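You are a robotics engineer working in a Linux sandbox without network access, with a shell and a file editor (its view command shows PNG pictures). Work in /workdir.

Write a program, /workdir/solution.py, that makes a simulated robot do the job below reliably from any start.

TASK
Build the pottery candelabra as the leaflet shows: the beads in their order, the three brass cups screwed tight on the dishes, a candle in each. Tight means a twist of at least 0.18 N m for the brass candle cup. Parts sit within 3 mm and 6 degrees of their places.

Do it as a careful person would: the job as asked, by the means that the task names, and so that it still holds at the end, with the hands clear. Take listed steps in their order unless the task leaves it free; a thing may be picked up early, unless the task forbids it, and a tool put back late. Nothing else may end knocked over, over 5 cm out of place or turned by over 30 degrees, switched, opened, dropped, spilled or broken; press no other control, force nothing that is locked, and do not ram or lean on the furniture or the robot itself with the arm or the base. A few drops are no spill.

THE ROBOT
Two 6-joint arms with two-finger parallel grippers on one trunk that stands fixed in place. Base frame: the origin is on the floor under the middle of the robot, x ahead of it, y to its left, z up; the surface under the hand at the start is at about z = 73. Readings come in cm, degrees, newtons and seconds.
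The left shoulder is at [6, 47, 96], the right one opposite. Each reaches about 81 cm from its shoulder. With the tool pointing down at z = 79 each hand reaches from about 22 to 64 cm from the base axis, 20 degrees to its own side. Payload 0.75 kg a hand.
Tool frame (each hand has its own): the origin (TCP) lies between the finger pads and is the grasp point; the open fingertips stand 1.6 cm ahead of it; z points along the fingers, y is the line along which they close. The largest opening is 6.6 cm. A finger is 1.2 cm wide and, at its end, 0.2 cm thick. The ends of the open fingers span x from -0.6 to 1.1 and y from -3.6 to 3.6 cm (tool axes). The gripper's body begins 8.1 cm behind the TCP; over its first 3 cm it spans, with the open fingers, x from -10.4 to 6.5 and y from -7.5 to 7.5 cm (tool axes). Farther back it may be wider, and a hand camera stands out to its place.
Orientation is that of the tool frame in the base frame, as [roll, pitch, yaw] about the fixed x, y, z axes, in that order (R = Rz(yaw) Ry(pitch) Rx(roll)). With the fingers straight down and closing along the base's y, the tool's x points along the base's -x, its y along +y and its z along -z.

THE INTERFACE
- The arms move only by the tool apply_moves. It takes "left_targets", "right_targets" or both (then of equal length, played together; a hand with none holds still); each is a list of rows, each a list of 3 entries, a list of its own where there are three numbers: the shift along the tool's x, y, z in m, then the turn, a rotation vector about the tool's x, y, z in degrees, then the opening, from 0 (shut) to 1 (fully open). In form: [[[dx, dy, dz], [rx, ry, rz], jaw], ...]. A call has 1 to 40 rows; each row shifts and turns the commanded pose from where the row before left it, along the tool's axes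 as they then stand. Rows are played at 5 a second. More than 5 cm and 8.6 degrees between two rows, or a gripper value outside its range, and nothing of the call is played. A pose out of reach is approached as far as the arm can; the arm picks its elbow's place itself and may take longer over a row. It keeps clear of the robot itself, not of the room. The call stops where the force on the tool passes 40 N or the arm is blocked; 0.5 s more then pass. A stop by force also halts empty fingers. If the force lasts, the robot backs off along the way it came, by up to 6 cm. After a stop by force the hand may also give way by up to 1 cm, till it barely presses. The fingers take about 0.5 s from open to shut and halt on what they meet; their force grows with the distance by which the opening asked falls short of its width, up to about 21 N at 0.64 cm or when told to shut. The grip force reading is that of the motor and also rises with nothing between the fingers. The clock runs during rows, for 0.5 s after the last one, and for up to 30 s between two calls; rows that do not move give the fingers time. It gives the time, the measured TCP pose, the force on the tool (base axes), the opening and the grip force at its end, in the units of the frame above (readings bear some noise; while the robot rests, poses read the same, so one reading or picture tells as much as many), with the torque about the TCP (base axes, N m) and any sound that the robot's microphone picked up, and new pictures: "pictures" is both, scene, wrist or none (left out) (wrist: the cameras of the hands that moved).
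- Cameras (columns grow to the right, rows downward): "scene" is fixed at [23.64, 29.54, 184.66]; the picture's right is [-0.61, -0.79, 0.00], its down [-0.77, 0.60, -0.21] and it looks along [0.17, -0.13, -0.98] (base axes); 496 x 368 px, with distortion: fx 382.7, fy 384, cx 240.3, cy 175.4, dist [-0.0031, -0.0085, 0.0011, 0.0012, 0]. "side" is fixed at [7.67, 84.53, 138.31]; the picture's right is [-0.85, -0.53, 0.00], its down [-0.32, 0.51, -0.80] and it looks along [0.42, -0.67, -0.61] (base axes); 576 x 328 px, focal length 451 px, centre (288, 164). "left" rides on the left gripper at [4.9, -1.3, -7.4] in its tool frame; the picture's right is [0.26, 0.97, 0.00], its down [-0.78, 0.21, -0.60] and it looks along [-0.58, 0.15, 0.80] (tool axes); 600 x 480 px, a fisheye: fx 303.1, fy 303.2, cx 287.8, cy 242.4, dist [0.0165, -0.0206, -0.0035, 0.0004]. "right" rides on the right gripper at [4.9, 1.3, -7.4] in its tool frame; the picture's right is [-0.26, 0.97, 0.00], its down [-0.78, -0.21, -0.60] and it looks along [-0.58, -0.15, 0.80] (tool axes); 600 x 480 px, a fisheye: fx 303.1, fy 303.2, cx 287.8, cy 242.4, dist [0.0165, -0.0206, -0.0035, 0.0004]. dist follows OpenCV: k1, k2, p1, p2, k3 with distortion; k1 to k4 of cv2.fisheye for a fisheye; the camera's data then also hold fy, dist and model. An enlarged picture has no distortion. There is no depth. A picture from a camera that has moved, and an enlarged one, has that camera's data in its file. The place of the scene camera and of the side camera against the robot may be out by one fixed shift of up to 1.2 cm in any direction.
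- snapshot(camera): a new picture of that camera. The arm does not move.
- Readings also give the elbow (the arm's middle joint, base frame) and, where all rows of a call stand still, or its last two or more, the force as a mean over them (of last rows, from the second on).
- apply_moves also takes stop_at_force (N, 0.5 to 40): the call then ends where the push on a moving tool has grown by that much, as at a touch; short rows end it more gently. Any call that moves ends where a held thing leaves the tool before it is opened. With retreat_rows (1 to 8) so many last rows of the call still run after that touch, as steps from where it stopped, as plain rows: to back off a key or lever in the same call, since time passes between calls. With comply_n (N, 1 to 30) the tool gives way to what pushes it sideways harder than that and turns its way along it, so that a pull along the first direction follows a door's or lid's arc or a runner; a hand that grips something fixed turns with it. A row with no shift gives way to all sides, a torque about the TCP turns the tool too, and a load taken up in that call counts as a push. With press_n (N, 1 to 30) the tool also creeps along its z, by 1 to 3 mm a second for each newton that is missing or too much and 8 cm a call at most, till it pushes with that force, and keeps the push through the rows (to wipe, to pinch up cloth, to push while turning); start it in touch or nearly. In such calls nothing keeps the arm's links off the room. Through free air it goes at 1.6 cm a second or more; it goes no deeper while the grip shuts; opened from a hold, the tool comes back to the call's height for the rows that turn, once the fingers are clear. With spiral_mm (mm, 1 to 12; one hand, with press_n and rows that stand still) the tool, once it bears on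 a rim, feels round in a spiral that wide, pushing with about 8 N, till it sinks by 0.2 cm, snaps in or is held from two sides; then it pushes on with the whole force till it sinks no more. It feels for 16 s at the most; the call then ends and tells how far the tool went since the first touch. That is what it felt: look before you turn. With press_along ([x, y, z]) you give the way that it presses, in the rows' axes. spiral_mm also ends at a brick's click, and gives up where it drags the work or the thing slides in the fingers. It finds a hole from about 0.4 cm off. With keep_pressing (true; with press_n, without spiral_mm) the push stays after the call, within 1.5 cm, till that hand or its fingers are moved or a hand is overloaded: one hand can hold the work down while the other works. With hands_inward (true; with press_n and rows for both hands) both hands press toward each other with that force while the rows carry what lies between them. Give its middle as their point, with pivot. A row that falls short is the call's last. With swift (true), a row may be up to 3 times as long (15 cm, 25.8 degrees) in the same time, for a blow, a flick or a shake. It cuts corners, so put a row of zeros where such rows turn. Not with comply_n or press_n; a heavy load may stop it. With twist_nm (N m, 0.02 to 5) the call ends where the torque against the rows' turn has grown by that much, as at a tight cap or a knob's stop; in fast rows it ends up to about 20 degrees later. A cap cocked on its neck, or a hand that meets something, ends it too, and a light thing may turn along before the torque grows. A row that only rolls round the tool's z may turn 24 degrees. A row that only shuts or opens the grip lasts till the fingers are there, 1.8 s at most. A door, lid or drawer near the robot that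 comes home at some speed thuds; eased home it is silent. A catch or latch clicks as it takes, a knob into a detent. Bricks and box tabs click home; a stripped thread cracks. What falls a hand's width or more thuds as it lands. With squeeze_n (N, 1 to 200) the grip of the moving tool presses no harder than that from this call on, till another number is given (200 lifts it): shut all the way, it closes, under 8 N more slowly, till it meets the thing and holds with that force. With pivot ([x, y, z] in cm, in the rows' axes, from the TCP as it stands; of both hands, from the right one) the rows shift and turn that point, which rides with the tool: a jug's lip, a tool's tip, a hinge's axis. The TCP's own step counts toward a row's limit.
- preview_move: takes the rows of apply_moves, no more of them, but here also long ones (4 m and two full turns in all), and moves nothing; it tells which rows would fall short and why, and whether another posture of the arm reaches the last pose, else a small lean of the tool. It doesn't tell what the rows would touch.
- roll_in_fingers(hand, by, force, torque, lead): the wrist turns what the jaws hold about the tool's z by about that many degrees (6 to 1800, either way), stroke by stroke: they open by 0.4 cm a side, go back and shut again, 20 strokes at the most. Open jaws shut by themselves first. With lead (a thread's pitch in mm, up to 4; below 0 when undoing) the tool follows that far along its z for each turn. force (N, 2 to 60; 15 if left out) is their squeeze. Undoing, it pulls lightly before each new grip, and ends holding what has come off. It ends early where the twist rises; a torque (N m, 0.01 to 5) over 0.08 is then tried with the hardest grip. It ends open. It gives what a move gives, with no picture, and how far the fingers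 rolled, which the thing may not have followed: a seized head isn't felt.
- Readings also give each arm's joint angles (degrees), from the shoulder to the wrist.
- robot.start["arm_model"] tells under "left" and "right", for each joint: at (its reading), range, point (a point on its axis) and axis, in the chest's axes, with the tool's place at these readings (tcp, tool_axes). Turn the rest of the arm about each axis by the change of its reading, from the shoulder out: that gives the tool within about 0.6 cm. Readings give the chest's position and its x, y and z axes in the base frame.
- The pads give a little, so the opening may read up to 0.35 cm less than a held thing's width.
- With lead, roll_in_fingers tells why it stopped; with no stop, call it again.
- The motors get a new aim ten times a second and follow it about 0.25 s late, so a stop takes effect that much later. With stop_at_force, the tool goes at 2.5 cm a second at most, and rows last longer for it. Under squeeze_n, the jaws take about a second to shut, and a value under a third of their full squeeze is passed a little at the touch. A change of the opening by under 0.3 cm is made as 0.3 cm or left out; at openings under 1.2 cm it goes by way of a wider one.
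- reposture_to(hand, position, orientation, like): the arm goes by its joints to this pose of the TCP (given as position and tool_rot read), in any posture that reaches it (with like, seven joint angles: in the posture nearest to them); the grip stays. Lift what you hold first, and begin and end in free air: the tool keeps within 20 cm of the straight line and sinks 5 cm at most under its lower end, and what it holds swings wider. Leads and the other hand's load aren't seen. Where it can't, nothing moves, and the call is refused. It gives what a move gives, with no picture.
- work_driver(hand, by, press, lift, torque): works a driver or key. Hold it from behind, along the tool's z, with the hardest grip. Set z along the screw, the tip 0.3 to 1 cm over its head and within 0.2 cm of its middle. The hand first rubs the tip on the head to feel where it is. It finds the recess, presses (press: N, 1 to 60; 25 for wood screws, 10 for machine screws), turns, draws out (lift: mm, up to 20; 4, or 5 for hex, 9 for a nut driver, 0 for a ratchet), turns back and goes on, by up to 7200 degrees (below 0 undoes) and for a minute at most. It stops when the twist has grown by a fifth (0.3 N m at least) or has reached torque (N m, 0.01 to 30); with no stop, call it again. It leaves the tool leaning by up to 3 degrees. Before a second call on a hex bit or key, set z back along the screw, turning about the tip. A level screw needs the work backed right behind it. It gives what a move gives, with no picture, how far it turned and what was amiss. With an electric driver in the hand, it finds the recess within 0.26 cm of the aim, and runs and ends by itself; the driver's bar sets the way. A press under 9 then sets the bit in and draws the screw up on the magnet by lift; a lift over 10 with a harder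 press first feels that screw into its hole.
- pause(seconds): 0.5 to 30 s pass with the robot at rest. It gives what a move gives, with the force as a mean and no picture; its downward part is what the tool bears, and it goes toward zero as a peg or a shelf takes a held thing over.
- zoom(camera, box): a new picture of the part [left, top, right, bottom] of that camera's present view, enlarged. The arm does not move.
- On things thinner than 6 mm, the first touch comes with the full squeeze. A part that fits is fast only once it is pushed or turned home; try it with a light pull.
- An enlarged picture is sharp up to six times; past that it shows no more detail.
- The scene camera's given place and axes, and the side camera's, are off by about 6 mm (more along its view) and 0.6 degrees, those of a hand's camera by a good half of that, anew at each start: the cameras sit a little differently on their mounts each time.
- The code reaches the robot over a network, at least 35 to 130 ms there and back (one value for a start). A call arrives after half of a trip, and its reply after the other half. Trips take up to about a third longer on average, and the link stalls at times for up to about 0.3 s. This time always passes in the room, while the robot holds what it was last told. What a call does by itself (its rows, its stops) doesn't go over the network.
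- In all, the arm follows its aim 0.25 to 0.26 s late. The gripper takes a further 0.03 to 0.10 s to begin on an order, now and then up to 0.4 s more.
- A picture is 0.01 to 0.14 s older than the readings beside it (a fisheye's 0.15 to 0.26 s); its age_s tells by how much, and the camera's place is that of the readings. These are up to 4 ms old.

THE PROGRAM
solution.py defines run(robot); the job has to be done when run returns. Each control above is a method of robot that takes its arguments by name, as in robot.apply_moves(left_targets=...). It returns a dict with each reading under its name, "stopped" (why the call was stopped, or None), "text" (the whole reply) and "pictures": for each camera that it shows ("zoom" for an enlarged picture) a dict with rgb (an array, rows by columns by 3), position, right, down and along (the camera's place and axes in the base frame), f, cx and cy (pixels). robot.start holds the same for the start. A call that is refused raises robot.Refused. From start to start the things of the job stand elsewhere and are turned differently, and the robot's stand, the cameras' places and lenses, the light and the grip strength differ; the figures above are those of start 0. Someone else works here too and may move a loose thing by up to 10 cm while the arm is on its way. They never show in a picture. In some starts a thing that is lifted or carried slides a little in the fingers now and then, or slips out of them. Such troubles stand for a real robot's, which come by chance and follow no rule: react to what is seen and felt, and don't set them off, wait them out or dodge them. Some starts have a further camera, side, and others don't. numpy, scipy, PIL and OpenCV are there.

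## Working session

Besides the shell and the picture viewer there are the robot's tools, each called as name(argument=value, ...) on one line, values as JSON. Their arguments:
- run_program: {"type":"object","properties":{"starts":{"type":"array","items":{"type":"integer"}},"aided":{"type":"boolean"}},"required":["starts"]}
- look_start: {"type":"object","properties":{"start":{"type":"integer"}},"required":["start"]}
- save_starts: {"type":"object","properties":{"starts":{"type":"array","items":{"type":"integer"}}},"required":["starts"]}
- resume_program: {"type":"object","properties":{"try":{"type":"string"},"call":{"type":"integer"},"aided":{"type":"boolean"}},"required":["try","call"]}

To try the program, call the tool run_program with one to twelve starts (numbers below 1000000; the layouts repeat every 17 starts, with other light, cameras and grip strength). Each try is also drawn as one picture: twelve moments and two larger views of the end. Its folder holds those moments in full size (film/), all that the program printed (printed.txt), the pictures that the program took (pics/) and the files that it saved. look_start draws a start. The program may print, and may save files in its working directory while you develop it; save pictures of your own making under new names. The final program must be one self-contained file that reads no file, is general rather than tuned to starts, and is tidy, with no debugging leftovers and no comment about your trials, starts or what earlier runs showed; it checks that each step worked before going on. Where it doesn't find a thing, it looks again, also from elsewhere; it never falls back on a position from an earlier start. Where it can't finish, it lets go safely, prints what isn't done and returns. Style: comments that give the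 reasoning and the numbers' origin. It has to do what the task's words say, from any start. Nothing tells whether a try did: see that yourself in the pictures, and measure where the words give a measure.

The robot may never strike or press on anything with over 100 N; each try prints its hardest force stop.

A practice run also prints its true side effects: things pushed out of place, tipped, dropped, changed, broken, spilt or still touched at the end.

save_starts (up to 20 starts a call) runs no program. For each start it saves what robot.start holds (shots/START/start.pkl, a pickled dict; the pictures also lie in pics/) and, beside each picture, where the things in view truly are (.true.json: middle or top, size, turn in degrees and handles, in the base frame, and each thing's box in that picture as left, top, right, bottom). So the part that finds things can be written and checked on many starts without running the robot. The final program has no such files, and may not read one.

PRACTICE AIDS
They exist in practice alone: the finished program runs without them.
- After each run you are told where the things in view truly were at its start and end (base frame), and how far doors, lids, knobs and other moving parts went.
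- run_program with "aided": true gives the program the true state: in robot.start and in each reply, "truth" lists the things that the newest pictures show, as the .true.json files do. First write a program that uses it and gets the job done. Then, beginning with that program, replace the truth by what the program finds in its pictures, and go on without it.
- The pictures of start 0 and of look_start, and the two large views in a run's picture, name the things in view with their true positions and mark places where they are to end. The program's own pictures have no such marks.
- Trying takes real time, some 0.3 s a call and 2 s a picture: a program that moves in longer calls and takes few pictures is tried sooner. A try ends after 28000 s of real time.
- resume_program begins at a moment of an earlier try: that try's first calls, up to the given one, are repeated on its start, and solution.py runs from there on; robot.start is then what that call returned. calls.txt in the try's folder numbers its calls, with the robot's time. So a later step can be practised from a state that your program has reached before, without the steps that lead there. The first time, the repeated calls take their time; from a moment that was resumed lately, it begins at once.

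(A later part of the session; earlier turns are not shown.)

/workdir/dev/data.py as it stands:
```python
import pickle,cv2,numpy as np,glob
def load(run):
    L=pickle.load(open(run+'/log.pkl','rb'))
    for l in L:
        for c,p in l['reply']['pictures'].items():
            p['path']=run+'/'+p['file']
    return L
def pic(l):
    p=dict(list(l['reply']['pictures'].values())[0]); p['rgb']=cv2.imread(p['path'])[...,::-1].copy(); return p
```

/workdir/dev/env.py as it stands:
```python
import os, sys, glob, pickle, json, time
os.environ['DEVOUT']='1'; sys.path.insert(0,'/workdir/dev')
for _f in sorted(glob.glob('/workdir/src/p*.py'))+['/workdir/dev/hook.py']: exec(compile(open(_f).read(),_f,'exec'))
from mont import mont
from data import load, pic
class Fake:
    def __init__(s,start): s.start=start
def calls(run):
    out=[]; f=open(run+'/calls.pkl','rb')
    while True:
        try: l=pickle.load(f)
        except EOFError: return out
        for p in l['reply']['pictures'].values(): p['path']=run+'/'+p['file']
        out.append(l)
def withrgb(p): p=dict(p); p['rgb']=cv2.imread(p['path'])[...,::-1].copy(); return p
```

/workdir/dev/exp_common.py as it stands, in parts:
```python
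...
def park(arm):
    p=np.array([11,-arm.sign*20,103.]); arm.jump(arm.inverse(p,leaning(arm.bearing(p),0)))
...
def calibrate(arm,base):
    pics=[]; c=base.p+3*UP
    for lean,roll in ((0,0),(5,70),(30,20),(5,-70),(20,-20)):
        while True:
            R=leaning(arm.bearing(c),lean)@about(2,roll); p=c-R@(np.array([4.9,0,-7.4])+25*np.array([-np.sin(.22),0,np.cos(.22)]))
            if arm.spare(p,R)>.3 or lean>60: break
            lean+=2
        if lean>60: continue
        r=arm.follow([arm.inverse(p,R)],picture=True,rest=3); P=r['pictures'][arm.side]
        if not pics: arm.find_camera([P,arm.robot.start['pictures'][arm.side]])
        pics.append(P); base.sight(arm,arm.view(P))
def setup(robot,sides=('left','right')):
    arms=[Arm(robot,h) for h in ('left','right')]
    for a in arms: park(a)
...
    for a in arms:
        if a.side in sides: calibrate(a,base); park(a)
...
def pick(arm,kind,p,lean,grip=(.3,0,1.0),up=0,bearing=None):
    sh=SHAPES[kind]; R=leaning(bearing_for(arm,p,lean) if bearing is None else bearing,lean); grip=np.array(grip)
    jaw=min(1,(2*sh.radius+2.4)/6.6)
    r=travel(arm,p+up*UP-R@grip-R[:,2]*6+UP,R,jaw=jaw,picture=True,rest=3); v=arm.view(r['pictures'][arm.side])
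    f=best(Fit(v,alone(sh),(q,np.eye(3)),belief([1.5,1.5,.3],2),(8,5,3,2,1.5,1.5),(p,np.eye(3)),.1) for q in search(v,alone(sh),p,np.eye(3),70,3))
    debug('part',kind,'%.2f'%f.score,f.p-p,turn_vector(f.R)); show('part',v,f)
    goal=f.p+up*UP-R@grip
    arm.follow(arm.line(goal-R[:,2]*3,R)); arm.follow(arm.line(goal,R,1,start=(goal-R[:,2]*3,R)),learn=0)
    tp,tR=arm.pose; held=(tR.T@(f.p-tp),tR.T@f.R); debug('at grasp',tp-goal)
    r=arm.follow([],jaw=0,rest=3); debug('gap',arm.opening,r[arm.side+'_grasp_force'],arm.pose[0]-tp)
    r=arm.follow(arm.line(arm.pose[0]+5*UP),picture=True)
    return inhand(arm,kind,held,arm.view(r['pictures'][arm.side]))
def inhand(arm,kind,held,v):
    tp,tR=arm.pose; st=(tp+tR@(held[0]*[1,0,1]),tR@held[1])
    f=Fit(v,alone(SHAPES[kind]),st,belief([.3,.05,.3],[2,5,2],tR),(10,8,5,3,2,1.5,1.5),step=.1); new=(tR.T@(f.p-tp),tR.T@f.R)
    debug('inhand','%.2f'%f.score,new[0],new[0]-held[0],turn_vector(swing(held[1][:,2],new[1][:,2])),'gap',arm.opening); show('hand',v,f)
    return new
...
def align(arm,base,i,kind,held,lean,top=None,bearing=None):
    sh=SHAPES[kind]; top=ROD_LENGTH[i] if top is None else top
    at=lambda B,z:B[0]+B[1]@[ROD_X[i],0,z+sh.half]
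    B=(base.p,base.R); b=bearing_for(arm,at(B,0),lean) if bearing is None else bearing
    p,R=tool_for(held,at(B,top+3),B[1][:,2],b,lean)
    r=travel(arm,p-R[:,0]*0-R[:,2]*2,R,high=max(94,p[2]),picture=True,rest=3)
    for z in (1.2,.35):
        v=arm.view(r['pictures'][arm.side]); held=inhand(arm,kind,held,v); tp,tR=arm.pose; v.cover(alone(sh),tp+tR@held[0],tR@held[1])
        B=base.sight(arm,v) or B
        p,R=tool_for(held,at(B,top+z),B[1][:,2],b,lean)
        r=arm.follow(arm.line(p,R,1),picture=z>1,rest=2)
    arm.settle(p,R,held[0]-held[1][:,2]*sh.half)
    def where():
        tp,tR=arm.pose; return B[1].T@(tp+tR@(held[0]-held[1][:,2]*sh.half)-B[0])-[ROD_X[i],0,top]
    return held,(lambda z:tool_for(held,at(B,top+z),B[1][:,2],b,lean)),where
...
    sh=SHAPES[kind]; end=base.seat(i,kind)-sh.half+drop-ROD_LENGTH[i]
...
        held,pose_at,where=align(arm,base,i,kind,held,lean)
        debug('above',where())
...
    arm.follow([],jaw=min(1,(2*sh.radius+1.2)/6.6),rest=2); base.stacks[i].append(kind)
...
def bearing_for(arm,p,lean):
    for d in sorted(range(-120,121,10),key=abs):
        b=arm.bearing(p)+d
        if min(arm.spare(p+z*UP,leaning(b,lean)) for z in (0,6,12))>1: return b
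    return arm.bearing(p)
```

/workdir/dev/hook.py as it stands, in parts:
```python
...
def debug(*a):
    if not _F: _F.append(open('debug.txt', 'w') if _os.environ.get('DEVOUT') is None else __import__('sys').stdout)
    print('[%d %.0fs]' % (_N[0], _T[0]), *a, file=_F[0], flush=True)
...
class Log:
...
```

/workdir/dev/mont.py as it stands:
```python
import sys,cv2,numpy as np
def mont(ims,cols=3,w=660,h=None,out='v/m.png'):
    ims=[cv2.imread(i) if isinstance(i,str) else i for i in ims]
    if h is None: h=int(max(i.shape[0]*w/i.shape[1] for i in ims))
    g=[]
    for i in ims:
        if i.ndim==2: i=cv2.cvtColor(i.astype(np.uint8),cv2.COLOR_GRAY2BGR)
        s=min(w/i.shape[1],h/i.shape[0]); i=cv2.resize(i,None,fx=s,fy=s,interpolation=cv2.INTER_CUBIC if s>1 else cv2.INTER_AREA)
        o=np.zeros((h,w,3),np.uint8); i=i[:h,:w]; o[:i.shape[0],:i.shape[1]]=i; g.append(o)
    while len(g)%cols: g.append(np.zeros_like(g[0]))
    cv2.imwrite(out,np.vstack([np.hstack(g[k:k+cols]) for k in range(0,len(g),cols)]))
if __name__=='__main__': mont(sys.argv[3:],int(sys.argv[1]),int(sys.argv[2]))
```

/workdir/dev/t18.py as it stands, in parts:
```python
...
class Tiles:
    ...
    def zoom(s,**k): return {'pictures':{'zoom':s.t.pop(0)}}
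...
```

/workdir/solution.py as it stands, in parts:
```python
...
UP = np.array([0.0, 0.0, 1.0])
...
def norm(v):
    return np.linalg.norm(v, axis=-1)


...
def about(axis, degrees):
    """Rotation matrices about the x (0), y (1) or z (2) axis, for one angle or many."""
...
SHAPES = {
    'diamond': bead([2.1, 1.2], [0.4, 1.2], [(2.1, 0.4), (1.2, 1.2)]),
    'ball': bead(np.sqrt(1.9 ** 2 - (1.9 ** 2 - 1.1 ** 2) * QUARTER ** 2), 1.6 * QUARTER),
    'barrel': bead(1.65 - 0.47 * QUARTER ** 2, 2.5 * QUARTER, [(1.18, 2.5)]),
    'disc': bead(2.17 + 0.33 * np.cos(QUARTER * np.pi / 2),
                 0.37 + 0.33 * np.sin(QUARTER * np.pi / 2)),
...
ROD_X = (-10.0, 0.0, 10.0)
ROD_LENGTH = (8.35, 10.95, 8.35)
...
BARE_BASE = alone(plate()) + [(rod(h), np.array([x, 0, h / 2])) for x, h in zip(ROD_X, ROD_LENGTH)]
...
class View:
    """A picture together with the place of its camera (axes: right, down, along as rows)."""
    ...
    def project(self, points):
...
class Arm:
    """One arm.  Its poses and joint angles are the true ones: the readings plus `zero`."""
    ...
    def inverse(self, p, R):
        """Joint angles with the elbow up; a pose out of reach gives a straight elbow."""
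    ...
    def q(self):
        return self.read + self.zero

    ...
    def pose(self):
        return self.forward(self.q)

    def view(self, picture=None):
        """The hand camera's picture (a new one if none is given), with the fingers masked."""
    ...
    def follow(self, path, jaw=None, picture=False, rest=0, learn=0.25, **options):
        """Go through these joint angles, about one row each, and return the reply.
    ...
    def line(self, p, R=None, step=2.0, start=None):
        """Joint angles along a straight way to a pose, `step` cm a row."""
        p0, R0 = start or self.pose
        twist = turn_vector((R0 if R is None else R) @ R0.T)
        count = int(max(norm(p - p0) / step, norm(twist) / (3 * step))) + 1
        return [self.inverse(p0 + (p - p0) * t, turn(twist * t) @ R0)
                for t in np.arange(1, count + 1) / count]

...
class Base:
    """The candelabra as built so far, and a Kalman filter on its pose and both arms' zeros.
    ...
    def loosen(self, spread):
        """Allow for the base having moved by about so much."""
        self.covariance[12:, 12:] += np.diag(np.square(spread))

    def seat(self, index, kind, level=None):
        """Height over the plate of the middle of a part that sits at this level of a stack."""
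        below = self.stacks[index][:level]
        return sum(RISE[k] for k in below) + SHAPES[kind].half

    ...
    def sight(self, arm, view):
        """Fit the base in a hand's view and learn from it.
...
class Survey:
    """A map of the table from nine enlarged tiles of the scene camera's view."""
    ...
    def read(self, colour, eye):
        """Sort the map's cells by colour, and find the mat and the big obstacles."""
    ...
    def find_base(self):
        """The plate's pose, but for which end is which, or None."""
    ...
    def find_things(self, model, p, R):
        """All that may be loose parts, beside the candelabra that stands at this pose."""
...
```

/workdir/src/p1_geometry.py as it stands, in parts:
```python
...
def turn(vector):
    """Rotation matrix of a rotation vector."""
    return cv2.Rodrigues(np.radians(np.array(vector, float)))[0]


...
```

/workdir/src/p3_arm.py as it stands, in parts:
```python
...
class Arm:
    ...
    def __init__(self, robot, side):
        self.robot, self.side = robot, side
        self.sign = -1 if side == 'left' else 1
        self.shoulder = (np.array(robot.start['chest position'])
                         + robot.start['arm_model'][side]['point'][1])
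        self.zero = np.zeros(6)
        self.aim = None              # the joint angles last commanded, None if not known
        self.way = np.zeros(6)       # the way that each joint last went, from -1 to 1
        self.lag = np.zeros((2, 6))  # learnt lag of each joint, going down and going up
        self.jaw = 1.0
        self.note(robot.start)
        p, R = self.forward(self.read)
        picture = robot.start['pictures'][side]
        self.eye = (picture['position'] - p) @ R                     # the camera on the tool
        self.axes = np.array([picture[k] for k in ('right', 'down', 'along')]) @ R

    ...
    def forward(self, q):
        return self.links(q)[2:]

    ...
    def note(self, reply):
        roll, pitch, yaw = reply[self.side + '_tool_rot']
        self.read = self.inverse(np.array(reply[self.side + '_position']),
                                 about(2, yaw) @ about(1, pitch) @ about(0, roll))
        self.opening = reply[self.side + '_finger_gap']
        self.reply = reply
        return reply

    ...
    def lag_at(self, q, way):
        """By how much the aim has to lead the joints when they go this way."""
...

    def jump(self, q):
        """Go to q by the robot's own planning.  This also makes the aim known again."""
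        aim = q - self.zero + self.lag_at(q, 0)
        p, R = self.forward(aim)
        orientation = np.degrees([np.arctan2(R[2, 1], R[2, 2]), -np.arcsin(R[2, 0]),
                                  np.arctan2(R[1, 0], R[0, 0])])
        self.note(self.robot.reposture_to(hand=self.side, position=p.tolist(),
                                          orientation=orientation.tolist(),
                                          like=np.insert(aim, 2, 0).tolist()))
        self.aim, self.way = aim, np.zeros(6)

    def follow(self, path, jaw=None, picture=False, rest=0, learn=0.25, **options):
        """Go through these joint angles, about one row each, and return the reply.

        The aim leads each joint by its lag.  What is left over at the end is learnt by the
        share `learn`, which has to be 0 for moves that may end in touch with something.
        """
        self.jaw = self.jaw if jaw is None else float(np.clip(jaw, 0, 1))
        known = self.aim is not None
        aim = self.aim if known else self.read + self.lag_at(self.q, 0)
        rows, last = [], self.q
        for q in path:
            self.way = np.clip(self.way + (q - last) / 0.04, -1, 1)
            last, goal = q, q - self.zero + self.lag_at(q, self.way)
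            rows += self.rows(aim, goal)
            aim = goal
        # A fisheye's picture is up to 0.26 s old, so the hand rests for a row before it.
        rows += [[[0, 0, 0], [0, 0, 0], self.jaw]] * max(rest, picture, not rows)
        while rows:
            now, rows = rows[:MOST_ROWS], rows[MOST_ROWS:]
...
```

```bash
cd /workdir && grep -n "entered\|above\|down\|=====" runs/011_start9/debug.txt; cat >> dev/hook.py <<'E'
import io as _io, base64 as _b64, zlib as _zlib
class _P(_pickle.Pickler):
    def persistent_id(s, o):
        if isinstance(o, Log): return ('robot', 0)
        if isinstance(o, type) and globals().get(o.__name__) is o: return ('class', o.__name__)
        if isinstance(o, Turned):
            for k, v in SHAPES.items():
                if v is o: return ('shape', k)
        if isinstance(o, (View, Fit)): return ('none', 0)
        if isinstance(o, np.ndarray) and o.nbytes > 1e6: return ('none', 0)
def checkpoint(state):
    with open('state_%04d.pkl' % _N[0], 'wb') as f: _P(f).dump(state)
    debug('checkpoint')
def restore(blob, robot):
    class U(_pickle.Unpickler):
        def persistent_load(s, i): return {'robot': lambda k: robot, 'class': lambda k: globals()[k], 'shape': lambda k: SHAPES[k], 'none': lambda k: None}[i[0]](i[1])
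    return U(_io.BytesIO(_zlib.decompress(_b64.b64decode(blob)))).load()
E
cat > dev/mk.sh <<'E'
#!/bin/bash
# mk.sh experiment.py [state.pkl]
cd /workdir
cat src/p[1-5]*.py dev/hook.py dev/exp_common.py > solution.py
[ -n "$2" ] && python -c "import sys,zlib,base64;print('STATE=%r'%base64.b64encode(zlib.compress(open('$2','rb').read())))" >> solution.py
cat $1 >> solution.py
python -m py_compile solution.py
E
chmod +x dev/mk.sh
python - <<'E'
s=open('dev/exp_common.py').read()
i=s.index("def setup"); j=s.index("def pick")
s=s[:i]+'''def setup(robot,sides=('left','right')):
    arms=[Arm(robot,h) for h in ('left','right')]
    for a in arms: park(a)
    S=Survey(robot); p,R=S.find_base(); things=S.find_things(BARE_BASE,p,R)
    b=robot.snapshot(camera='scene')['truth'][0]
    if R[:,0]@about(2,b['yaw'])[:,0]<0: R=R@about(2,180)
    base=Base(arms,p,R)
    for a in arms:
        if a.side in sides: calibrate(a,base); park(a)
    for t in things: t.p[:2]+=(base.p-p)[:2]
    return arms,base,things
'''+s[j:]
i=s.index("def thread"); j=s.index("def bearing_for")
s=s[:i]+'''def thread(arm,base,i,kind,held,lean,drop=.25):
    sh=SHAPES[kind]; end=base.seat(i,kind)-sh.half+drop-ROD_LENGTH[i]
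    for attempt in range(3):
        held,pose_at,where=align(arm,base,i,kind,held,lean)
        debug('above',where())
        r=arm.follow(arm.line(*pose_at(-.65),.35),learn=0); w=where(); debug('entered',w,r[arm.side+'_wrist_force'])
        base.loosen([.3,.3,.03,.2,.2,1.5])
        if w[2]<-.35: break
        arm.follow(arm.line(*pose_at(2),1),learn=0)
    if end<-.65: r=arm.follow(arm.line(*pose_at(end),1),learn=0); debug('down',where(),end,r[arm.side+'_wrist_force'])
    arm.follow([],jaw=min(1,(2*sh.radius+1.2)/6.6),rest=2); base.stacks[i].append(kind)
    p,R=arm.pose; r=arm.follow(arm.line(p-R[:,2]*4+UP*2)+arm.line(np.r_[(p-R[:,2]*7)[:2],93],R,start=(p-R[:,2]*4+UP*2,R)),picture=True,rest=3); base.sight(arm,arm.view(r['pictures'][arm.side]))
'''+s[j:]
s=s.replace("jaw=jaw,picture=True)","jaw=jaw,picture=True,rest=3)").replace("high=max(94,p[2]),picture=True)","high=max(94,p[2]),picture=True,rest=3)").replace("picture=z>1)","picture=z>1,rest=2)").replace("r=arm.follow([arm.inverse(p,R)],picture=True)","r=arm.follow([arm.inverse(p,R)],picture=True,rest=3)")
open('dev/exp_common.py','w').write(s)
E
cat > dev/e8.py <<'E'
def run(robot):
    robot=Log(robot); arms,base,things=setup(robot); arm=arms[1]
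    i=int(np.argmin([norm(base.p+base.R@[x,0,0]-arm.shoulder) for x in ROD_X]))
    def nearest(kind):
        t=min((t for t in things if t.kind==kind and t.score>.55),key=lambda t:norm(t.p-arm.shoulder)); things.remove(t); return t.p
    for kind in ('diamond','ball','disc','dish'):
        p=nearest(kind); lean=20; debug('=====',kind,p)
        held=pick(arm,kind,p,lean,(.3,0,{'disc':1.2,'dish':1.1}.get(kind,.9)),{'dish':.25}.get(kind,0))
        thread(arm,base,i,kind,held,lean)
    checkpoint((arms,base,things,i))
    debug('===== cup'); held=pick(arm,'cup',nearest('cup'),0,(0,0,.7),.3)
    checkpoint((arms,base,things,i,held))
    held,pose_at,where=align(arm,base,i,'cup',held,0); debug('above',where())
    checkpoint((arms,base,things,i,held))
    for z in (0,-.2,-.4,-.6):
        r=arm.follow(arm.line(*pose_at(z),.3),learn=0,rest=2); debug('z',z,where(),r['right_wrist_force'])
    checkpoint((arms,base,things,i,held))
    v=arm.view(); inhand(arm,'cup',held,v); base.sight(arm,v)
    u=robot.start['pictures']['scene']; q=View(u,np.array(u['position']),np.array([u[k] for k in ('right','down','along')]))
    if 'side' in robot.start['pictures']:
        u=robot.start['pictures']['side']; q=View(u,np.array(u['position']),np.array([u[k] for k in ('right','down','along')])).project(arm.pose[0])
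        robot.zoom(camera='side',box=[int(q[0]-40),int(q[1]-30),int(q[0]+40),int(q[1]+50)])
E
dev/mk.sh dev/e8.py
```

```text
13:[15 34s] ===== diamond left 20 [43.2 28.1 75.1]
23:[25 51s] above [-0.05  0.04  0.32]
24:[26 52s] entered [ 0.04 -0.06 -0.78] [-1.1, -0.8, 1.3]
26:[27 54s] down [-0.06 -0.16 -8.13] -8.049999999999999 [0.0, -1.1, 1.7]
28:[30 60s] ===== ball left 20 [35.5 30.5 74.6]
38:[41 77s] above [-0.03 -0.06  0.36]
39:[42 78s] entered [ 0.03 -0.17 -0.94] [0.0, -1.0, 0.4]
41:[43 80s] down [ 0.08 -0.2  -5.71] -5.65 [-0.3, -1.1, 1.0]
43:[46 85s] ===== disc left 27 [58.1  4.5 74.6]
53:[56 104s] above [-0.03  0.03  0.34]
54:[57 106s] entered [ 0.14  0.39 -0.01] [-3.5, 4.8, 14.8]
56:[58 107s] down [ 0.67  0.9  -0.71] -2.45 [-1.1, -1.4, 16.5]
58:[61 112s] ===== dish right 35 [ 49.6 -28.6  74.5]
68:[73 133s] above [0.02 0.01 0.28]
69:[74 134s] entered [-0.19  0.02 -0.23] [-1.0, -2.0, 4.0]
71:[75 135s] down [-0.23  0.05 -0.23] -1.0499999999999998 [-1.2, -1.3, 6.2]
```

run_program(starts=[9], aided=true)

```text
start 9: the program ran to its end; ended at 208 s after 126 calls; force stops 1, the hardest at 45 N; side effects: candle cup1 is still touched; picture: runs/012_start9/film.png
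truly, at the start (base frame, cm): candelabra base middle [34.5, 5.7, 79.9], turned -100.0 degrees; diamond bead middle [43.2, 28.1, 75.1], turned -88.0 degrees; ball bead middle [39.6, -20.2, 75.5], turned -87.0 degrees; disc bead middle [60.1, 45.6, 74.4], turned 112.0 degrees; drip dish middle [49.6, -28.6, 74.5], turned -1.0 degrees; beeswax candle middle [63.2, 15.0, 77.3], turned -134.0 degrees; ball bead middle [35.5, 30.5, 74.6], turned 39.0 degrees; disc bead middle [58.1, 4.5, 74.6], turned -94.0 degrees; barrel bead middle [46.0, 36.3, 76.4], turned 90.0 degrees; drip dish middle [58.5, -39.9, 73.6], turned 73.0 degrees; beeswax candle middle [58.7, 18.0, 77.3], turned 63.0 degrees; diamond bead middle [41.8, -13.8, 75.1], turned -33.0 degrees; ball bead middle [52.9, 17.7, 75.5], turned 67.0 degrees; disc bead middle [37.8, -28.5, 74.3], turned -112.0 degrees; drip dish middle [70.1, 40.0, 74.5], turned -168.0 degrees; beeswax candle middle [53.1, 41.0, 77.3], turned -136.0 degrees
truly, at the end (base frame, cm): candelabra base middle [34.6, 6.2, 79.9], turned -99.0 degrees; diamond bead middle [43.2, 28.1, 75.1], turned -87.0 degrees; ball bead middle [40.0, -16.3, 75.8], turned 95.0 degrees; disc bead middle [60.1, 45.7, 74.4], turned 112.0 degrees; drip dish middle [33.1, -3.6, 79.7], turned 53.0 degrees; beeswax candle middle [63.2, 15.0, 77.3], turned -134.0 degrees; ball bead middle [35.5, 30.5, 74.6], turned 39.0 degrees; disc bead middle [58.1, 4.5, 74.6], turned -94.0 degrees; barrel bead middle [46.0, 36.3, 76.4], turned 90.0 degrees; drip dish middle [58.5, -39.9, 73.6], turned 73.0 degrees; beeswax candle middle [58.7, 18.0, 77.3], turned 63.0 degrees; diamond bead middle [33.3, -3.6, 76.4], turned -18.0 degrees; ball bead middle [52.9, 17.7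, 75.5], turned 67.0 degrees; disc bead middle [33.2, -3.6, 78.3], turned -40.0 degrees; drip dish middle [70.1, 40.0, 74.5], turned -168.0 degrees; beeswax candle middle [53.1, 41.0, 77.3], turned -136.0 degrees
```

```bash
cd /workdir && sed -n '13,200p' runs/012_start9/debug.txt | cut -c1-170; ls runs/012_start9 | grep -v "^im_"| tr '\n' ' '
```

```text
[23 44s] sight right score 0.95 len 101 doubt 0.22 [-0.04  0.02  0.   -0.06  0.07 -0.01]
[24 46s] ===== diamond [ 42.27 -14.96  75.09]
[25 50s] part diamond 0.88 [ 0.01  0.6  -0.33] [0.36 0.39 0.  ]
[27 52s] at grasp [-0.08 -0.05  0.03]
[28 54s] gap 4.03 32.8 [0.17 0.11 0.06]
[29 55s] inhand 0.87 [ 0.24 -0.02  0.91] [ 0.02 -0.01 -0.04] [-0.23  0.14  0.08] gap 4.03
[30 58s] inhand 0.84 [ 0.24 -0.02  0.92] [-0.  0.  0.] [-0.09 -0.1   0.04] gap 4.03
[30 58s] sight right score 0.92 len 61 doubt 0.22 [ 0.01 -0.03  0.1  -0.   -0.03 -0.01]
[31 60s] inhand 0.85 [ 0.24 -0.03  0.92] [ 0. -0.  0.] [ 0.21  0.15 -0.08] gap 4.03
[31 60s] sight right score 0.90 len 47 doubt 0.20 [ 0.02 -0.02  0.07 -0.01 -0.03  0.05]
[32 62s] settle 0 0.03
[32 62s] above [0.01 0.02 0.33]
[33 63s] entered [ 0.04 -0.   -0.7 ] [0.8, 0.3, -0.3]
[34 65s] down [-0.02  0.11 -8.09] -8.1 [-3.7, -6.1, 3.5]
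[36 70s] sight right score 0.90 len 131 doubt 0.35 [-0.05  0.08  0.    0.04  0.13  0.11]
[36 70s] ===== ball [ 40.07 -21.35  75.48]
[37 74s] part ball 0.83 [-0.05  0.57 -0.27] [0.08 0.8  0.02]
[39 77s] at grasp [-0.03  0.11 -0.04]
[40 78s] gap 3.65 32.9 [0.21 0.08 0.01]
[41 79s] inhand 0.83 [ 0.26 -0.04  0.83] [-0.01  0.08 -0.04] [-0.62  0.29  0.23] gap 3.65
[42 81s] stopped stopped in row 5 (right hand): the held thing left the tool; the commanded pose is now the measured one
[42 81s] inhand 0.11 [ 0.25 -0.    0.82] [-0.01  0.04 -0.01] [-0.   -0.04  0.  ] gap 0.0
[42 81s] sight right score 0.99 len 3 doubt 0.27 [-0.06 -0.01 -0.02 -0.02  0.05  0.  ]
[43 86s] inhand 0.10 [0.17 0.   0.8 ] [-0.08  0.   -0.02] [-0.   -0.01  0.  ] gap 0.0
[43 86s] sight right score 0.86 len 86 doubt 0.21 [ 0.05 -0.05  0.05  0.04  0.09 -0.13]
[49 91s] settle 5 0.38
[49 91s] above [-0.08 -0.31 -0.09]
[50 92s] entered [ 0.28 -0.46 -0.67] [0.1, 0.5, 0.6]
[51 94s] stopped stopped in row 4 (right hand): the force on the tool passed its limit at 45 N (the readings are from after the stop); the commanded pose is now the measu
[51 94s] down [ 0.02 -0.31 -0.87] -5.699999999999999 [1.4, 1.6, -0.7]
[53 97s] sight right score 0.79 len 130 doubt 0.36 [ 0.21  0.57 -0.02 -0.1  -0.44  0.91]
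[53 97s] ===== disc [ 37.91 -29.85  73.69]
[54 102s] part disc 0.56 [0.19 0.78 0.27] [ 0.11 -0.46  0.03]
[56 105s] at grasp [0.05 0.34 0.21]
[57 106s] gap 4.9 33.1 [ 0.24  0.34 -0.06]
[58 108s] inhand 0.43 [ 0.22 -0.01  1.5 ] [-0.08  0.32  0.08] [-0.02 -1.18  0.01] gap 4.9
[59 112s] inhand 0.40 [ 0.2  -0.01  1.29] [-0.03  0.   -0.21] [-0.32 -0.77  0.11] gap 4.9
[59 112s] sight right score 0.71 len 85 doubt 0.22 [ 0.06 -0.03  0.03 -0.01 -0.18  0.15]
[60 114s] inhand 0.44 [ 0.19 -0.02  1.2 ] [-0.01 -0.01 -0.09] [ 0.38 -5.38 -0.05] gap 4.9
[60 114s] sight right score 0.77 len 77 doubt 0.20 [ 0.06 -0.05  0.01 -0.08  0.05 -0.05]
[66 120s] settle 5 0.23
[66 120s] above [ 0.09 -0.13 -0.02]
[67 121s] entered [-0.15  0.09 -0.09] [-3.0, -6.3, 4.9]
[69 125s] inhand 0.52 [ 0.15 -0.05  1.22] [-0.03 -0.03  0.02] [-1.06  1.14  0.23] gap 4.9
[69 125s] sight right score 0.73 len 89 doubt 0.35 [-0.05 -0.    0.01 -0.03  0.01  0.05]
[70 127s] inhand 0.63 [ 0.18 -0.05  1.2 ] [ 0.03  0.   -0.02] [-2.72  1.89  0.6 ] gap 4.9
[70 127s] sight right score 0.77 len 80 doubt 0.21 [ 0.07 -0.03 -0.01 -0.01  0.01 -0.14]
[76 133s] settle 5 0.64
[76 133s] above [-0.39  0.11  1.39]
[77 134s] entered [ 0.19  0.06 -0.22] [0.5, 1.2, 1.2]
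[79 138s] inhand 0.75 [ 0.18 -0.04  1.21] [-0.    0.01  0.01] [-1.78  0.1   0.48] gap 4.9
[79 138s] sight right score 0.72 len 85 doubt 0.35 [-0.02  0.    0.02  0.04 -0.16  0.11]
[80 141s] inhand 0.77 [ 0.2  -0.03  1.18] [ 0.02  0.02 -0.03] [-1.97  0.19  0.53] gap 4.9
[80 141s] sight right score 0.76 len 74 doubt 0.21 [ 0.09 -0.   -0.   -0.04  0.06 -0.09]
[86 146s] settle 5 0.35
[86 146s] above [ 0.27 -0.04 -0.11]
[87 147s] entered [-0.01  0.06 -0.56] [-2.3, -2.5, -0.3]
[88 148s] down [-0.    0.04 -2.93] -2.5 [0.0, 0.0, 1.1]
[90 152s] sight right score 0.70 len 128 doubt 0.36 [-0.01  0.01 -0.05 -0.05 -0.18 -0.01]
[90 152s] ===== dish [ 50.02 -29.92  74.48]
[91 156s] part dish 0.78 [-0.07  0.61 -0.16] [ 0.2   0.42 -0.03]
[93 159s] at grasp [ 0.14  0.33 -0.16]
[94 160s] gap 5.6 33.0 [ 0.25 -0.09  0.03]
[95 162s] inhand 0.77 [ 0.55 -0.02  1.1 ] [ 0.08  0.31 -0.04] [-0.49  0.31  0.18] gap 5.6
[96 166s] inhand 0.71 [ 0.55 -0.02  1.11] [0.   0.   0.01] [ 0.18 -0.29 -0.06] gap 5.6
[96 166s] sight right score 0.60 len 71 doubt 0.22 [-0.02 -0.1   0.01 -0.12 -0.04  0.14]
[97 168s] inhand 0.69 [ 0.55 -0.02  1.1 ] [ 0.   -0.   -0.02] [-0.09  0.37  0.03] gap 5.6
[97 168s] sight right score 0.64 len 78 doubt 0.20 [ 0.05 -0.01  0.04 -0.01  0.06 -0.01]
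[103 173s] settle 5 0.32
[103 173s] above [ 0.05 -0.11 -0.26]
[104 174s] entered [ 0.05 -0.27 -0.55] [1.4, 2.1, 0.6]
[105 175s] down [ 0.13 -0.03 -1.43] -1.0999999999999996 [-0.1, -0.1, 1.0]
[107 178s] sight right score 0.61 len 166 doubt 0.35 [-0.    0.06 -0.01  0.01  0.02  0.06]
[107 178s] checkpoint
[107 178s] ===== cup
[108 183s] part cup 0.79 [-0.25  0.83  0.17] [ 0.41 -0.47  0.01]
[110 186s] at grasp [-0.92  0.18 -0.72]
[111 187s] gap 2.38 32.7 [-0.04 -0.07 -0.08]
[112 189s] inhand 0.78 [-1.05 -0.01  0.45] [-0.15  0.31  0.19] [ 0.65 -0.94  0.03] gap 2.35
[112 189s] checkpoint
[113 193s] inhand 0.77 [-1.05 -0.01  0.44] [ 0.   -0.01 -0.  ] [ 0.14 -0.08  0.01] gap 2.35
[113 193s] sight right score 0.56 len 70 doubt 0.21 [-0.1  -0.07 -0.07 -0.02  0.16 -0.11]
[114 196s] inhand 0.78 [-1.07 -0.01  0.46] [-0.02 -0.    0.01] [ 0.  -0.3 -0. ] gap 2.35
[114 196s] sight right score 0.57 len 48 doubt 0.19 [ 0.04 -0.06  0.03 -0.03 -0.   -0.17]
[120 201s] settle 5 0.42
[120 201s] above [-0.01  0.34 -0.08]
[120 201s] checkpoint
[121 202s] z 0 [-0.14  0.31 -0.06] [1.9, 0.6, 2.7]
[122 204s] z -0.2 [-0.25 -0.32 -0.04] [3.6, 2.7, -0.2]
[123 205s] z -0.4 [-0.11 -0.3  -0.07] [-0.9, -1.0, 1.2]
[124 207s] z -0.6 [-0.15 -0.28 -0.08] [-5.5, -6.0, 13.9]
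[124 207s] checkpoint
[125 207s] inhand 0.79 [-1.09 -0.01  0.4 ] [-0.02  0.   -0.06] [-0.08 -1.81 -0.02] gap 2.35
[125 207s] sight right score 0.47 len 75 doubt 0.18 [ 0.01 -0.15 -0.1  -0.13  0.07 -0.28]
calls.pkl calls.txt debug.txt film film.png ov_0013_base.jpg ov_0014_base.jpg ov_0015_base.jpg ov_0016_base.jpg ov_0017_base.jpg ov_0019_base.jpg ov_0020_base.jpg ov_0021_base.jpg ov_0022_base.jpg ov_0023_base.jpg ov_0025_part.jpg ov_0029_hand.jpg ov_0030_base.jpg ov_0030_hand.jpg ov_0031_base.jpg ov_0031_hand.jpg ov_0036_base.jpg ov_0037_part.jpg ov_0041_hand.jpg ov_0042_base.jpg ov_0042_hand.jpg ov_0043_base.jpg ov_0043_hand.jpg ov_0053_base.jpg ov_0054_part.jpg ov_0058_hand.jpg ov_0059_base.jpg ov_0059_hand.jpg ov_0060_base.jpg ov_0060_hand.jpg ov_0069_base.jpg ov_0069_hand.jpg ov_0070_base.jpg ov_0070_hand.jpg ov_0079_base.jpg ov_0079_hand.jpg ov_0080_base.jpg ov_0080_hand.jpg ov_0090_base.jpg ov_0091_part.jpg ov_0095_hand.jpg ov_0096_base.jpg ov_0096_hand.jpg ov_0097_base.jpg ov_0097_hand.jpg ov_0107_base.jpg ov_0108_part.jpg ov_0112_hand.jpg ov_0113_base.jpg ov_0113_hand.jpg ov_0114_base.jpg ov_0114_hand.jpg ov_0125_base.jpg ov_0125_hand.jpg pics printed.txt solution.py state_0107.pkl state_0112.pkl state_0120.pkl state_0124.pkl 
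```

```bash
cd /workdir && cat > /tmp/a.py <<'E'
exec(open('dev/env.py').read())
L=calls('runs/012_start9'); st=L[0]['reply']
arm=Arm(Fake(st),'right')
print(L[42]['reply']['text'][:900]); print(L[51]['reply']['text'][:900])
def play(p,R,rows):
    for s,t,j in rows: p=p+R@np.array(s)*100; R=R@turn(t)
    return p,R
cmd=None
for i,l in enumerate(L[:70]):
    r=l['reply']; a=l['args']
    if l['call']=='reposture_to' and a['hand']=='right': o=a['orientation']; cmd=(np.array(a['position']),about(2,o[2])@about(1,o[1])@about(0,o[0]))
    elif l['call']=='apply_moves' and 'right_targets' in a:
        last=arm.read.copy(); arm.note(r); cmd=play(*cmd,a['right_targets'])
        if r['stopped']: cmd=arm.forward(arm.read)
        if i>28: print(i,'aim-read-sag',arm.inverse(*cmd)-arm.read-arm.lag_at(arm.read,0),'way',np.sign(np.round(arm.read-last,1)),'STOP' if r['stopped'] else '')
E
python /tmp/a.py
```

```text
time_s: 81.0
left_position: [11.84, 21.33, 103.32]
left_tool_rot: [176.2, -3.1, 96.9]
left_wrist_force: [0.1, -0.8, 0.1]
left_moment: [0.0, 0.02, -0.02]
left_finger_gap: 6.61
left_grasp_force: 0.0
left_joint angles: [80.2, -15.9, 0.0, 112.2, -4.0, 86.7, -2.8]
left_elbow: [5.59, 49.48, 126.49]
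right_position: [40.15, -19.88, 91.85]
right_tool_rot: [-179.2, 21.1, -170.1]
right_wrist_force: [0.1, 0.0, -2.4]
right_moment: [0.0, -0.04, 0.02]
right_finger_gap: 0.0
right_grasp_force: 22.6
right_joint angles: [44.1, 10.0, 0.0, 107.9, -17.2, 46.2, 44.5]
right_elbow: [14.0, -39.29, 124.49]
right joints allow a turn about the tool's z of: [130.0, -220.0]
chest position: [0.0, 0.01, 96.0]
chest axes: [[1.0, 0.0, 0.0], [0.0, 1.0, 0.0], [0.0, 0.0, 1.0]]
stopped in row 5 (right hand): the held thing left the tool; the commanded pose is now the measured one
time_s: 93.6
left_position: [11.83, 21.34, 103.33]
left_tool_rot: [176.2, -3.1, 96.9]
left_wrist_force: [0.5, -0.3, 0.4]
left_moment: [-0.01, -0.03, 0.0]
left_finger_gap: 6.61
left_grasp_force: 0.2
left_joint angles: [80.2, -16.0, 0.0, 112.2, -4.0, 86.7, -2.8]
left_elbow: [5.59, 49.48, 126.49]
right_position: [32.07, -4.17, 84.93]
right_tool_rot: [-175.2, 23.8, -117.7]
right_wrist_force: [1.4, 1.6, -0.7]
right_moment: [0.02, -0.05, 0.02]
right_finger_gap: 0.0
right_grasp_force: 22.5
right_joint angles: [60.2, 24.4, 0.0, 101.8, -7.8, 30.1, 4.8]
right_elbow: [14.79, -31.5, 120.91]
right joints allow a turn about the tool's z of: [170.0, -180.0]
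chest position: [0.0, 0.02, 96.0]
chest axes: [[1.0, 0.0001, 0.0], [-0.0001, 1.0, -0.0001], [0.0, 0.0001, 1.0]]
stops so far: 1, the hardest at 45 N
stopped in row 4 (right hand): the force on the tool passed its limit at 45 N (the readings are from
29 aim-read-sag [-0.25 -0.69 -0.66 -0.2   0.25  0.17] way [ 0. -1. -1.  1.  1. -1.] 
30 aim-read-sag [-0.06  0.73  0.29 -0.49  0.02  0.45] way [ 1. -1. -1. -1.  1.  1.] 
31 aim-read-sag [-0.19  0.82 -0.41 -0.55 -0.16  0.81] way [-1.  1.  1. -1. -1.  1.] 
32 aim-read-sag [-0.14  0.73  0.4  -0.54 -0.09  0.77] way [-1.  1.  1.  1. -1.  0.] 
33 aim-read-sag [ 0.12  0.73  0.33 -0.4  -0.06  0.44] way [ 0.  1.  1. -1. -1.  1.] 
34 aim-read-sag [-0.16  0.68 -0.29 -0.11 -0.47  0.05] way [-1.  1.  1. -1. -1.  1.] 
35 aim-read-sag [-0.09  0.7  -0.33 -0.42  0.38  0.53] way [-1.  0.  0.  1. -1. -1.] 
36 aim-read-sag [ 0.31 -0.75 -0.41 -0.14  0.08  0.18] way [ 1. -1. -1.  1.  1. -1.] 
37 aim-read-sag [ 0.12  1.04  0.19 -0.23 -0.18  0.08] way [-1.  1.  1. -1. -1.  1.] 
38 aim-read-sag [ 0.19  0.86 -1.1   0.36  0.53 -0.32] way [ 0.  1. -1. -1. -1.  1.] 
39 aim-read-sag [-0.27  0.7  -0.51 -0.37 -0.07  0.5 ] way [-1.  1. -1. -1. -1.  1.] 
40 aim-read-sag [-0.18  0.53 -0.23  0.04  0.09 -0.07] way [-1.  1. -1. -1. -1.  1.] 
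41 aim-read-sag [-0.1  -0.8  -0.32  0.01  0.31 -0.07] way [ 0. -1. -1.  1.  1. -1.] 
42 aim-read-sag [0.   0.92 0.53 0.   0.11 0.  ] way [-1. -1. -1.  1.  1. -1.] STOP
43 aim-read-sag [ 0.2   1.46 -0.11  0.66  0.19 -0.66] way [ 1.  1. -1.  1. -1. -1.] 
44 aim-read-sag [-0.15  1.4   0.68  0.54  0.17 -0.28] way [ 0.  1.  0.  1. -1. -1.] 
45 aim-read-sag [-0.34  0.22  0.54  0.6   0.38 -0.16] way [-1. -1.  1. -1. -1.  1.] 
46 aim-read-sag [-0.42 -0.01 -0.09  0.75  0.18 -0.53] way [-1. -1. -1.  0.  1.  1.] 
47 aim-read-sag [-0.09  1.21 -0.39  1.01  0.27 -0.64] way [ 0.  0. -1. -1. -1. -1.] 
48 aim-read-sag [ 0.28  1.5   0.26  0.94  0.29 -0.35] way [ 0.  1. -1.  1.  0. -1.] 
49 aim-read-sag [ 0.19  0.17  0.98  0.85  0.11 -0.38] way [ 1.  1.  0. -1.  1.  1.] 
50 aim-read-sag [-0.37  1.43  0.84  0.93 -0.03 -0.55] way [ 0.  0.  1. -1. -1.  1.] 
51 aim-read-sag [ 0.    1.1   0.5  -0.    0.17  0.  ] way [ 1.  1.  1. -1. -1.  1.] STOP
52 aim-read-sag [ 0.    1.13  0.46 -0.97 -0.7   0.73] way [ 0.  0.  0.  1.  1. -1.] 
53 aim-read-sag [ 0.31  0.37  0.92 -0.01 -0.09 -0.18] way [ 1. -1.  1.  1.  1. -1.] 
54 aim-read-sag [ 0.08  2.02  0.41 -1.74 -0.13  1.9 ] way [-1.  1.  1. -1. -1.  1.] 
55 aim-read-sag [-0.24  1.89 -0.74 -1.19 -0.1   0.99] way [-1.  1. -1. -1. -1.  1.] 
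56 aim-read-sag [-0.87  2.68 -0.76 -2.29 -0.69  1.76] way [-1.  1. -1. -1. -1.  1.] 
57 aim-read-sag [-1.03  2.35 -0.36 -1.47 -0.24  0.89] way [ 1.  1. -1. -1. -1.  1.] 
58 aim-read-sag [-0.06  0.68 -0.52 -1.42  0.03  1.12] way [-1. -1. -1.  1.  1. -1.] 
59 aim-read-sag [ 0.09  1.75  0.96 -0.49 -0.62 -0.01] way [ 1.  1. -1.  1.  1. -1.] 
60 aim-read-sag [-0.03  1.7   0.31 -0.44 -0.47  0.25] way [ 0.  1.  1. -1. -1.  1.] 
61 aim-read-sag [-0.08  1.9  -0.34 -0.31 -0.2   0.05] way [-1.  1. -1.  1.  1. -1.] 
62 aim-read-sag [ 0.02  0.44  0.08 -0.33 -0.63  0.16] way [-1.  1. -1.  1.  1. -1.] 
63 aim-read-sag [ 0.13  0.02  1.3  -0.37 -0.81  0.17] way [ 0. -1.  0.  0. -1.  0.] 
64 aim-read-sag [ 0.27  1.44  0.84 -0.37 -0.44  0.26] way [ 0.  0.  1.  0. -1. -1.] 
65 aim-read-sag [ 0.41  1.96  0.15 -0.31 -0.38  0.23] way [ 0.  1. -1.  0.  1.  1.] 
66 aim-read-sag [ 0.41  0.68 -0.21 -0.25 -0.51  0.11] way [ 1.  0. -1.  0.  1.  1.] 
67 aim-read-sag [ 0.25  1.96  0.84 -0.04 -1.42  0.04] way [-1.  1. -1. -1. -1.  1.] 
68 aim-read-sag [ 0.34 -0.02  0.2  -0.19 -0.58  0.02] way [ 0. -1. -1.  1.  1. -1.] 
69 aim-read-sag [ 0.01  2.02  0.57 -0.25 -0.37 -0.18] way [ 1. -1. -1.  0.  1.  1.] 
```

```bash
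cd /workdir && python - <<'E'
s=open('src/p3_arm.py').read()
s=s.replace("""        self.aim = None              # the joint angles last commanded, None if not known
""","")
s=s.replace("""        self.note(robot.start)
        p, R = self.forward(self.read)
""","""        self.note(robot.start)
        self.lose_aim()
        p, R = self.forward(self.read)
""")
s=s.replace("""    def jump(self, q):""","""    def lose_aim(self):
        \"\"\"After a stop or one of the robot's own moves, the commanded angles can only be guessed.\"\"\"
        self.way = np.zeros(6)
        self.aim, self.aim_known = self.read + self.lag_at(self.q, 0), False

    def jump(self, q):""")
s=s.replace("self.aim, self.way = aim, np.zeros(6)","self.aim, self.aim_known, self.way = aim, True, np.zeros(6)")
s=s.replace("""        known = self.aim is not None
        aim = self.aim if known else self.read + self.lag_at(self.q, 0)
        rows, last = [], self.q
""","""        rows, last, aim = [], self.q, self.aim
""")
s=s.replace("""                self.aim = None
                return reply
        self.aim = aim if known else None
""","""                self.lose_aim()
                return reply
        self.aim = aim
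""")
open('src/p3_arm.py','w').write(s)
E
dev/mk.sh dev/e8.py
```

```text
(no output)
```

run_program(starts=[26], aided=true)

```text
start 26: the program ran to its end; ended at 190 s after 104 calls; force stops 0; side effects: candle cup1 is still touched; picture: runs/013_start26/film.png
truly, at the start (base frame, cm): candelabra base middle [34.5, 5.7, 79.9], turned -100.0 degrees; diamond bead middle [43.2, 28.1, 75.1], turned -88.0 degrees; ball bead middle [39.6, -20.2, 75.5], turned -87.0 degrees; disc bead middle [60.1, 45.6, 74.4], turned 112.0 degrees; drip dish middle [49.6, -28.6, 74.5], turned -1.0 degrees; beeswax candle middle [63.2, 15.0, 77.3], turned -134.0 degrees; ball bead middle [35.5, 30.5, 74.6], turned 39.0 degrees; disc bead middle [58.1, 4.5, 74.6], turned -94.0 degrees; barrel bead middle [46.0, 36.3, 76.4], turned 90.0 degrees; drip dish middle [58.5, -39.9, 73.6], turned 73.0 degrees; beeswax candle middle [58.7, 18.0, 77.3], turned 63.0 degrees; diamond bead middle [41.8, -13.8, 75.1], turned -33.0 degrees; ball bead middle [52.9, 17.7, 75.5], turned 67.0 degrees; disc bead middle [37.8, -28.5, 74.3], turned -112.0 degrees; drip dish middle [70.1, 40.0, 74.5], turned -168.0 degrees; beeswax candle middle [53.1, 41.0, 77.3], turned -136.0 degrees
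truly, at the end (base frame, cm): candelabra base middle [34.5, 5.6, 79.9], turned -100.0 degrees; diamond bead middle [43.2, 28.1, 75.1], turned -87.0 degrees; ball bead middle [32.8, -4.2, 79.2], turned -37.0 degrees; disc bead middle [60.1, 45.6, 74.4], turned 112.0 degrees; drip dish middle [32.5, -4.3, 82.8], turned 34.0 degrees; beeswax candle middle [63.2, 15.0, 77.3], turned -134.0 degrees; ball bead middle [35.5, 30.5, 74.6], turned 39.0 degrees; disc bead middle [58.1, 4.5, 74.6], turned -94.0 degrees; barrel bead middle [46.0, 36.3, 76.4], turned 90.0 degrees; drip dish middle [58.5, -39.9, 73.6], turned 73.0 degrees; beeswax candle middle [58.7, 18.0, 77.3], turned 63.0 degrees; diamond bead middle [33.0, -4.2, 76.4], turned -18.0 degrees; ball bead middle [52.9, 17.7, 75.5], turned 67.0 degrees; disc bead middle [32.6, -4.3, 81.5], turned -44.0 degrees; drip dish middle [70.1, 40.0, 74.5], turned -168.0 degrees; beeswax candle middle [53.1, 41.0, 77.3], turned -136.0 degrees
```

```bash
cd /workdir && grep -v "inhand\|sight" runs/013_start26/debug.txt | cut -c1-150 | tail -50; cd runs/013_start26; ls im_* | tail -8; python ../../dev/mont.py 3 520 $(ls ov_*part.jpg | tail -1) $(ls ov_*hand.jpg | tail -4| head -3) $(ls ov_*base.jpg | tail -1) $(ls im_*zoom.png | tail -1) 2>&1; cd ../..; python dev/mont.py 3 520 $(ls runs/013_start26/ov_*part.jpg | tail -1) $(ls runs/013_start26/ov_*hand.jpg | tail -4| head -3) $(ls runs/013_start26/ov_*base.jpg | tail -1) $(ls runs/013_start26/im_*zoom.png | tail -1)
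```

```text
[11 3s] base in map 0.85 81
[13 18s] camera left [ 0.11 -0.13 -0.4 ] [ 0.05 -0.03 -0.05] [np.float64(0.98), np.float64(0.97)]
[19 36s] camera right [-0.42  0.08  0.43] [-0.07 -0.01  0.03] [np.float64(0.95), np.float64(0.97)]
[24 52s] ===== diamond [ 43.12 -14.13  75.12]
[25 56s] part diamond 0.86 [-0.75 -0.22 -0.33] [0.12 0.26 0.01]
[27 59s] at grasp [-0.09 -0.02 -0.2 ]
[28 60s] gap 4.0 33.3 [ 0.03  0.03 -0.05]
[37 72s] settle 5 0.11
[37 72s] above [ 0.01 -0.1   0.24]
[38 74s] entered [-0.02  0.05 -0.63] [0.1, 0.7, 1.2]
[39 76s] down [ 0.08  0.12 -8.22] -8.1 [-2.4, -2.9, 0.6]
[41 80s] ===== ball [ 40.94 -20.63  75.48]
[42 84s] part ball 0.79 [-0.9  -0.14 -0.3 ] [0.29 0.88 0.05]
[44 88s] at grasp [ 0.05 -0.09  0.06]
[45 89s] gap 3.64 33.0 [ 0.12 -0.02  0.02]
[54 102s] settle 5 0.25
[54 102s] above [-0.19  0.15  0.52]
[55 104s] entered [-0.06  0.01 -0.6 ] [0.1, 1.3, 0.5]
[56 106s] down [-0.1   0.1  -5.58] -5.699999999999999 [0.7, 0.9, 1.6]
[58 110s] ===== disc [ 39.49 -29.33  73.69]
[59 114s] part disc 0.55 [-1.32  0.25  0.13] [ 0.25 -0.18  0.05]
[61 117s] at grasp [0.11 0.29 0.23]
[62 119s] gap 4.8 33.2 [ 0.18  0.36 -0.  ]
[70 132s] settle 4 0.05
[70 132s] above [-0.03 -0.04  0.32]
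[71 133s] entered [ 0.04  0.05 -0.87] [0.2, 0.3, 2.0]
[72 134s] down [-0.02 -0.01 -2.62] -2.5 [0.6, 0.4, 0.5]
[74 138s] ===== dish [ 51.29 -28.99  74.43]
[75 142s] part dish 0.73 [-1.38 -0.29 -0.13] [ 0.24  0.11 -0.02]
[77 145s] at grasp [-0.09  0.08 -0.02]
[78 147s] gap 5.6 32.6 [0.21 0.11 0.04]
[83 157s] settle 1 0.03
[83 157s] above [-0.01 -0.    0.39]
[84 158s] entered [ 0.07  0.01 -0.56] [0.6, 0.8, 1.5]
[85 159s] down [ 0.08  0.03 -1.11] -1.0999999999999996 [-0.9, -2.4, 0.4]
[87 162s] checkpoint
[87 162s] ===== cup
[88 168s] part cup 0.75 [-1.72  0.38  0.17] [-0.16 -0.43  0.01]
[90 171s] at grasp [ 0.08 -0.03 -0.11]
[91 172s] gap 2.72 32.7 [ 0.02 -0.05 -0.04]
[92 174s] checkpoint
[98 184s] settle 3 0.06
[98 184s] above [-0.04  0.02  0.28]
[98 184s] checkpoint
[99 186s] z 0 [-0.    0.    0.01] [-0.2, -0.6, 2.1]
[100 187s] z -0.2 [-0.04  0.02 -0.02] [0.0, -1.3, 2.7]
[101 188s] z -0.4 [-0.04  0.02 -0.39] [-0.4, -2.3, 3.1]
[102 190s] z -0.6 [-0.04  0.03 -0.4 ] [-1.4, -2.6, 6.1]
[102 190s] checkpoint
im_0081_right.png
im_0087_right.png
im_0088_right.png
im_0092_right.png
im_0093_right.png
im_0094_right.png
im_0103_right.png
im_0104_zoom.png
```

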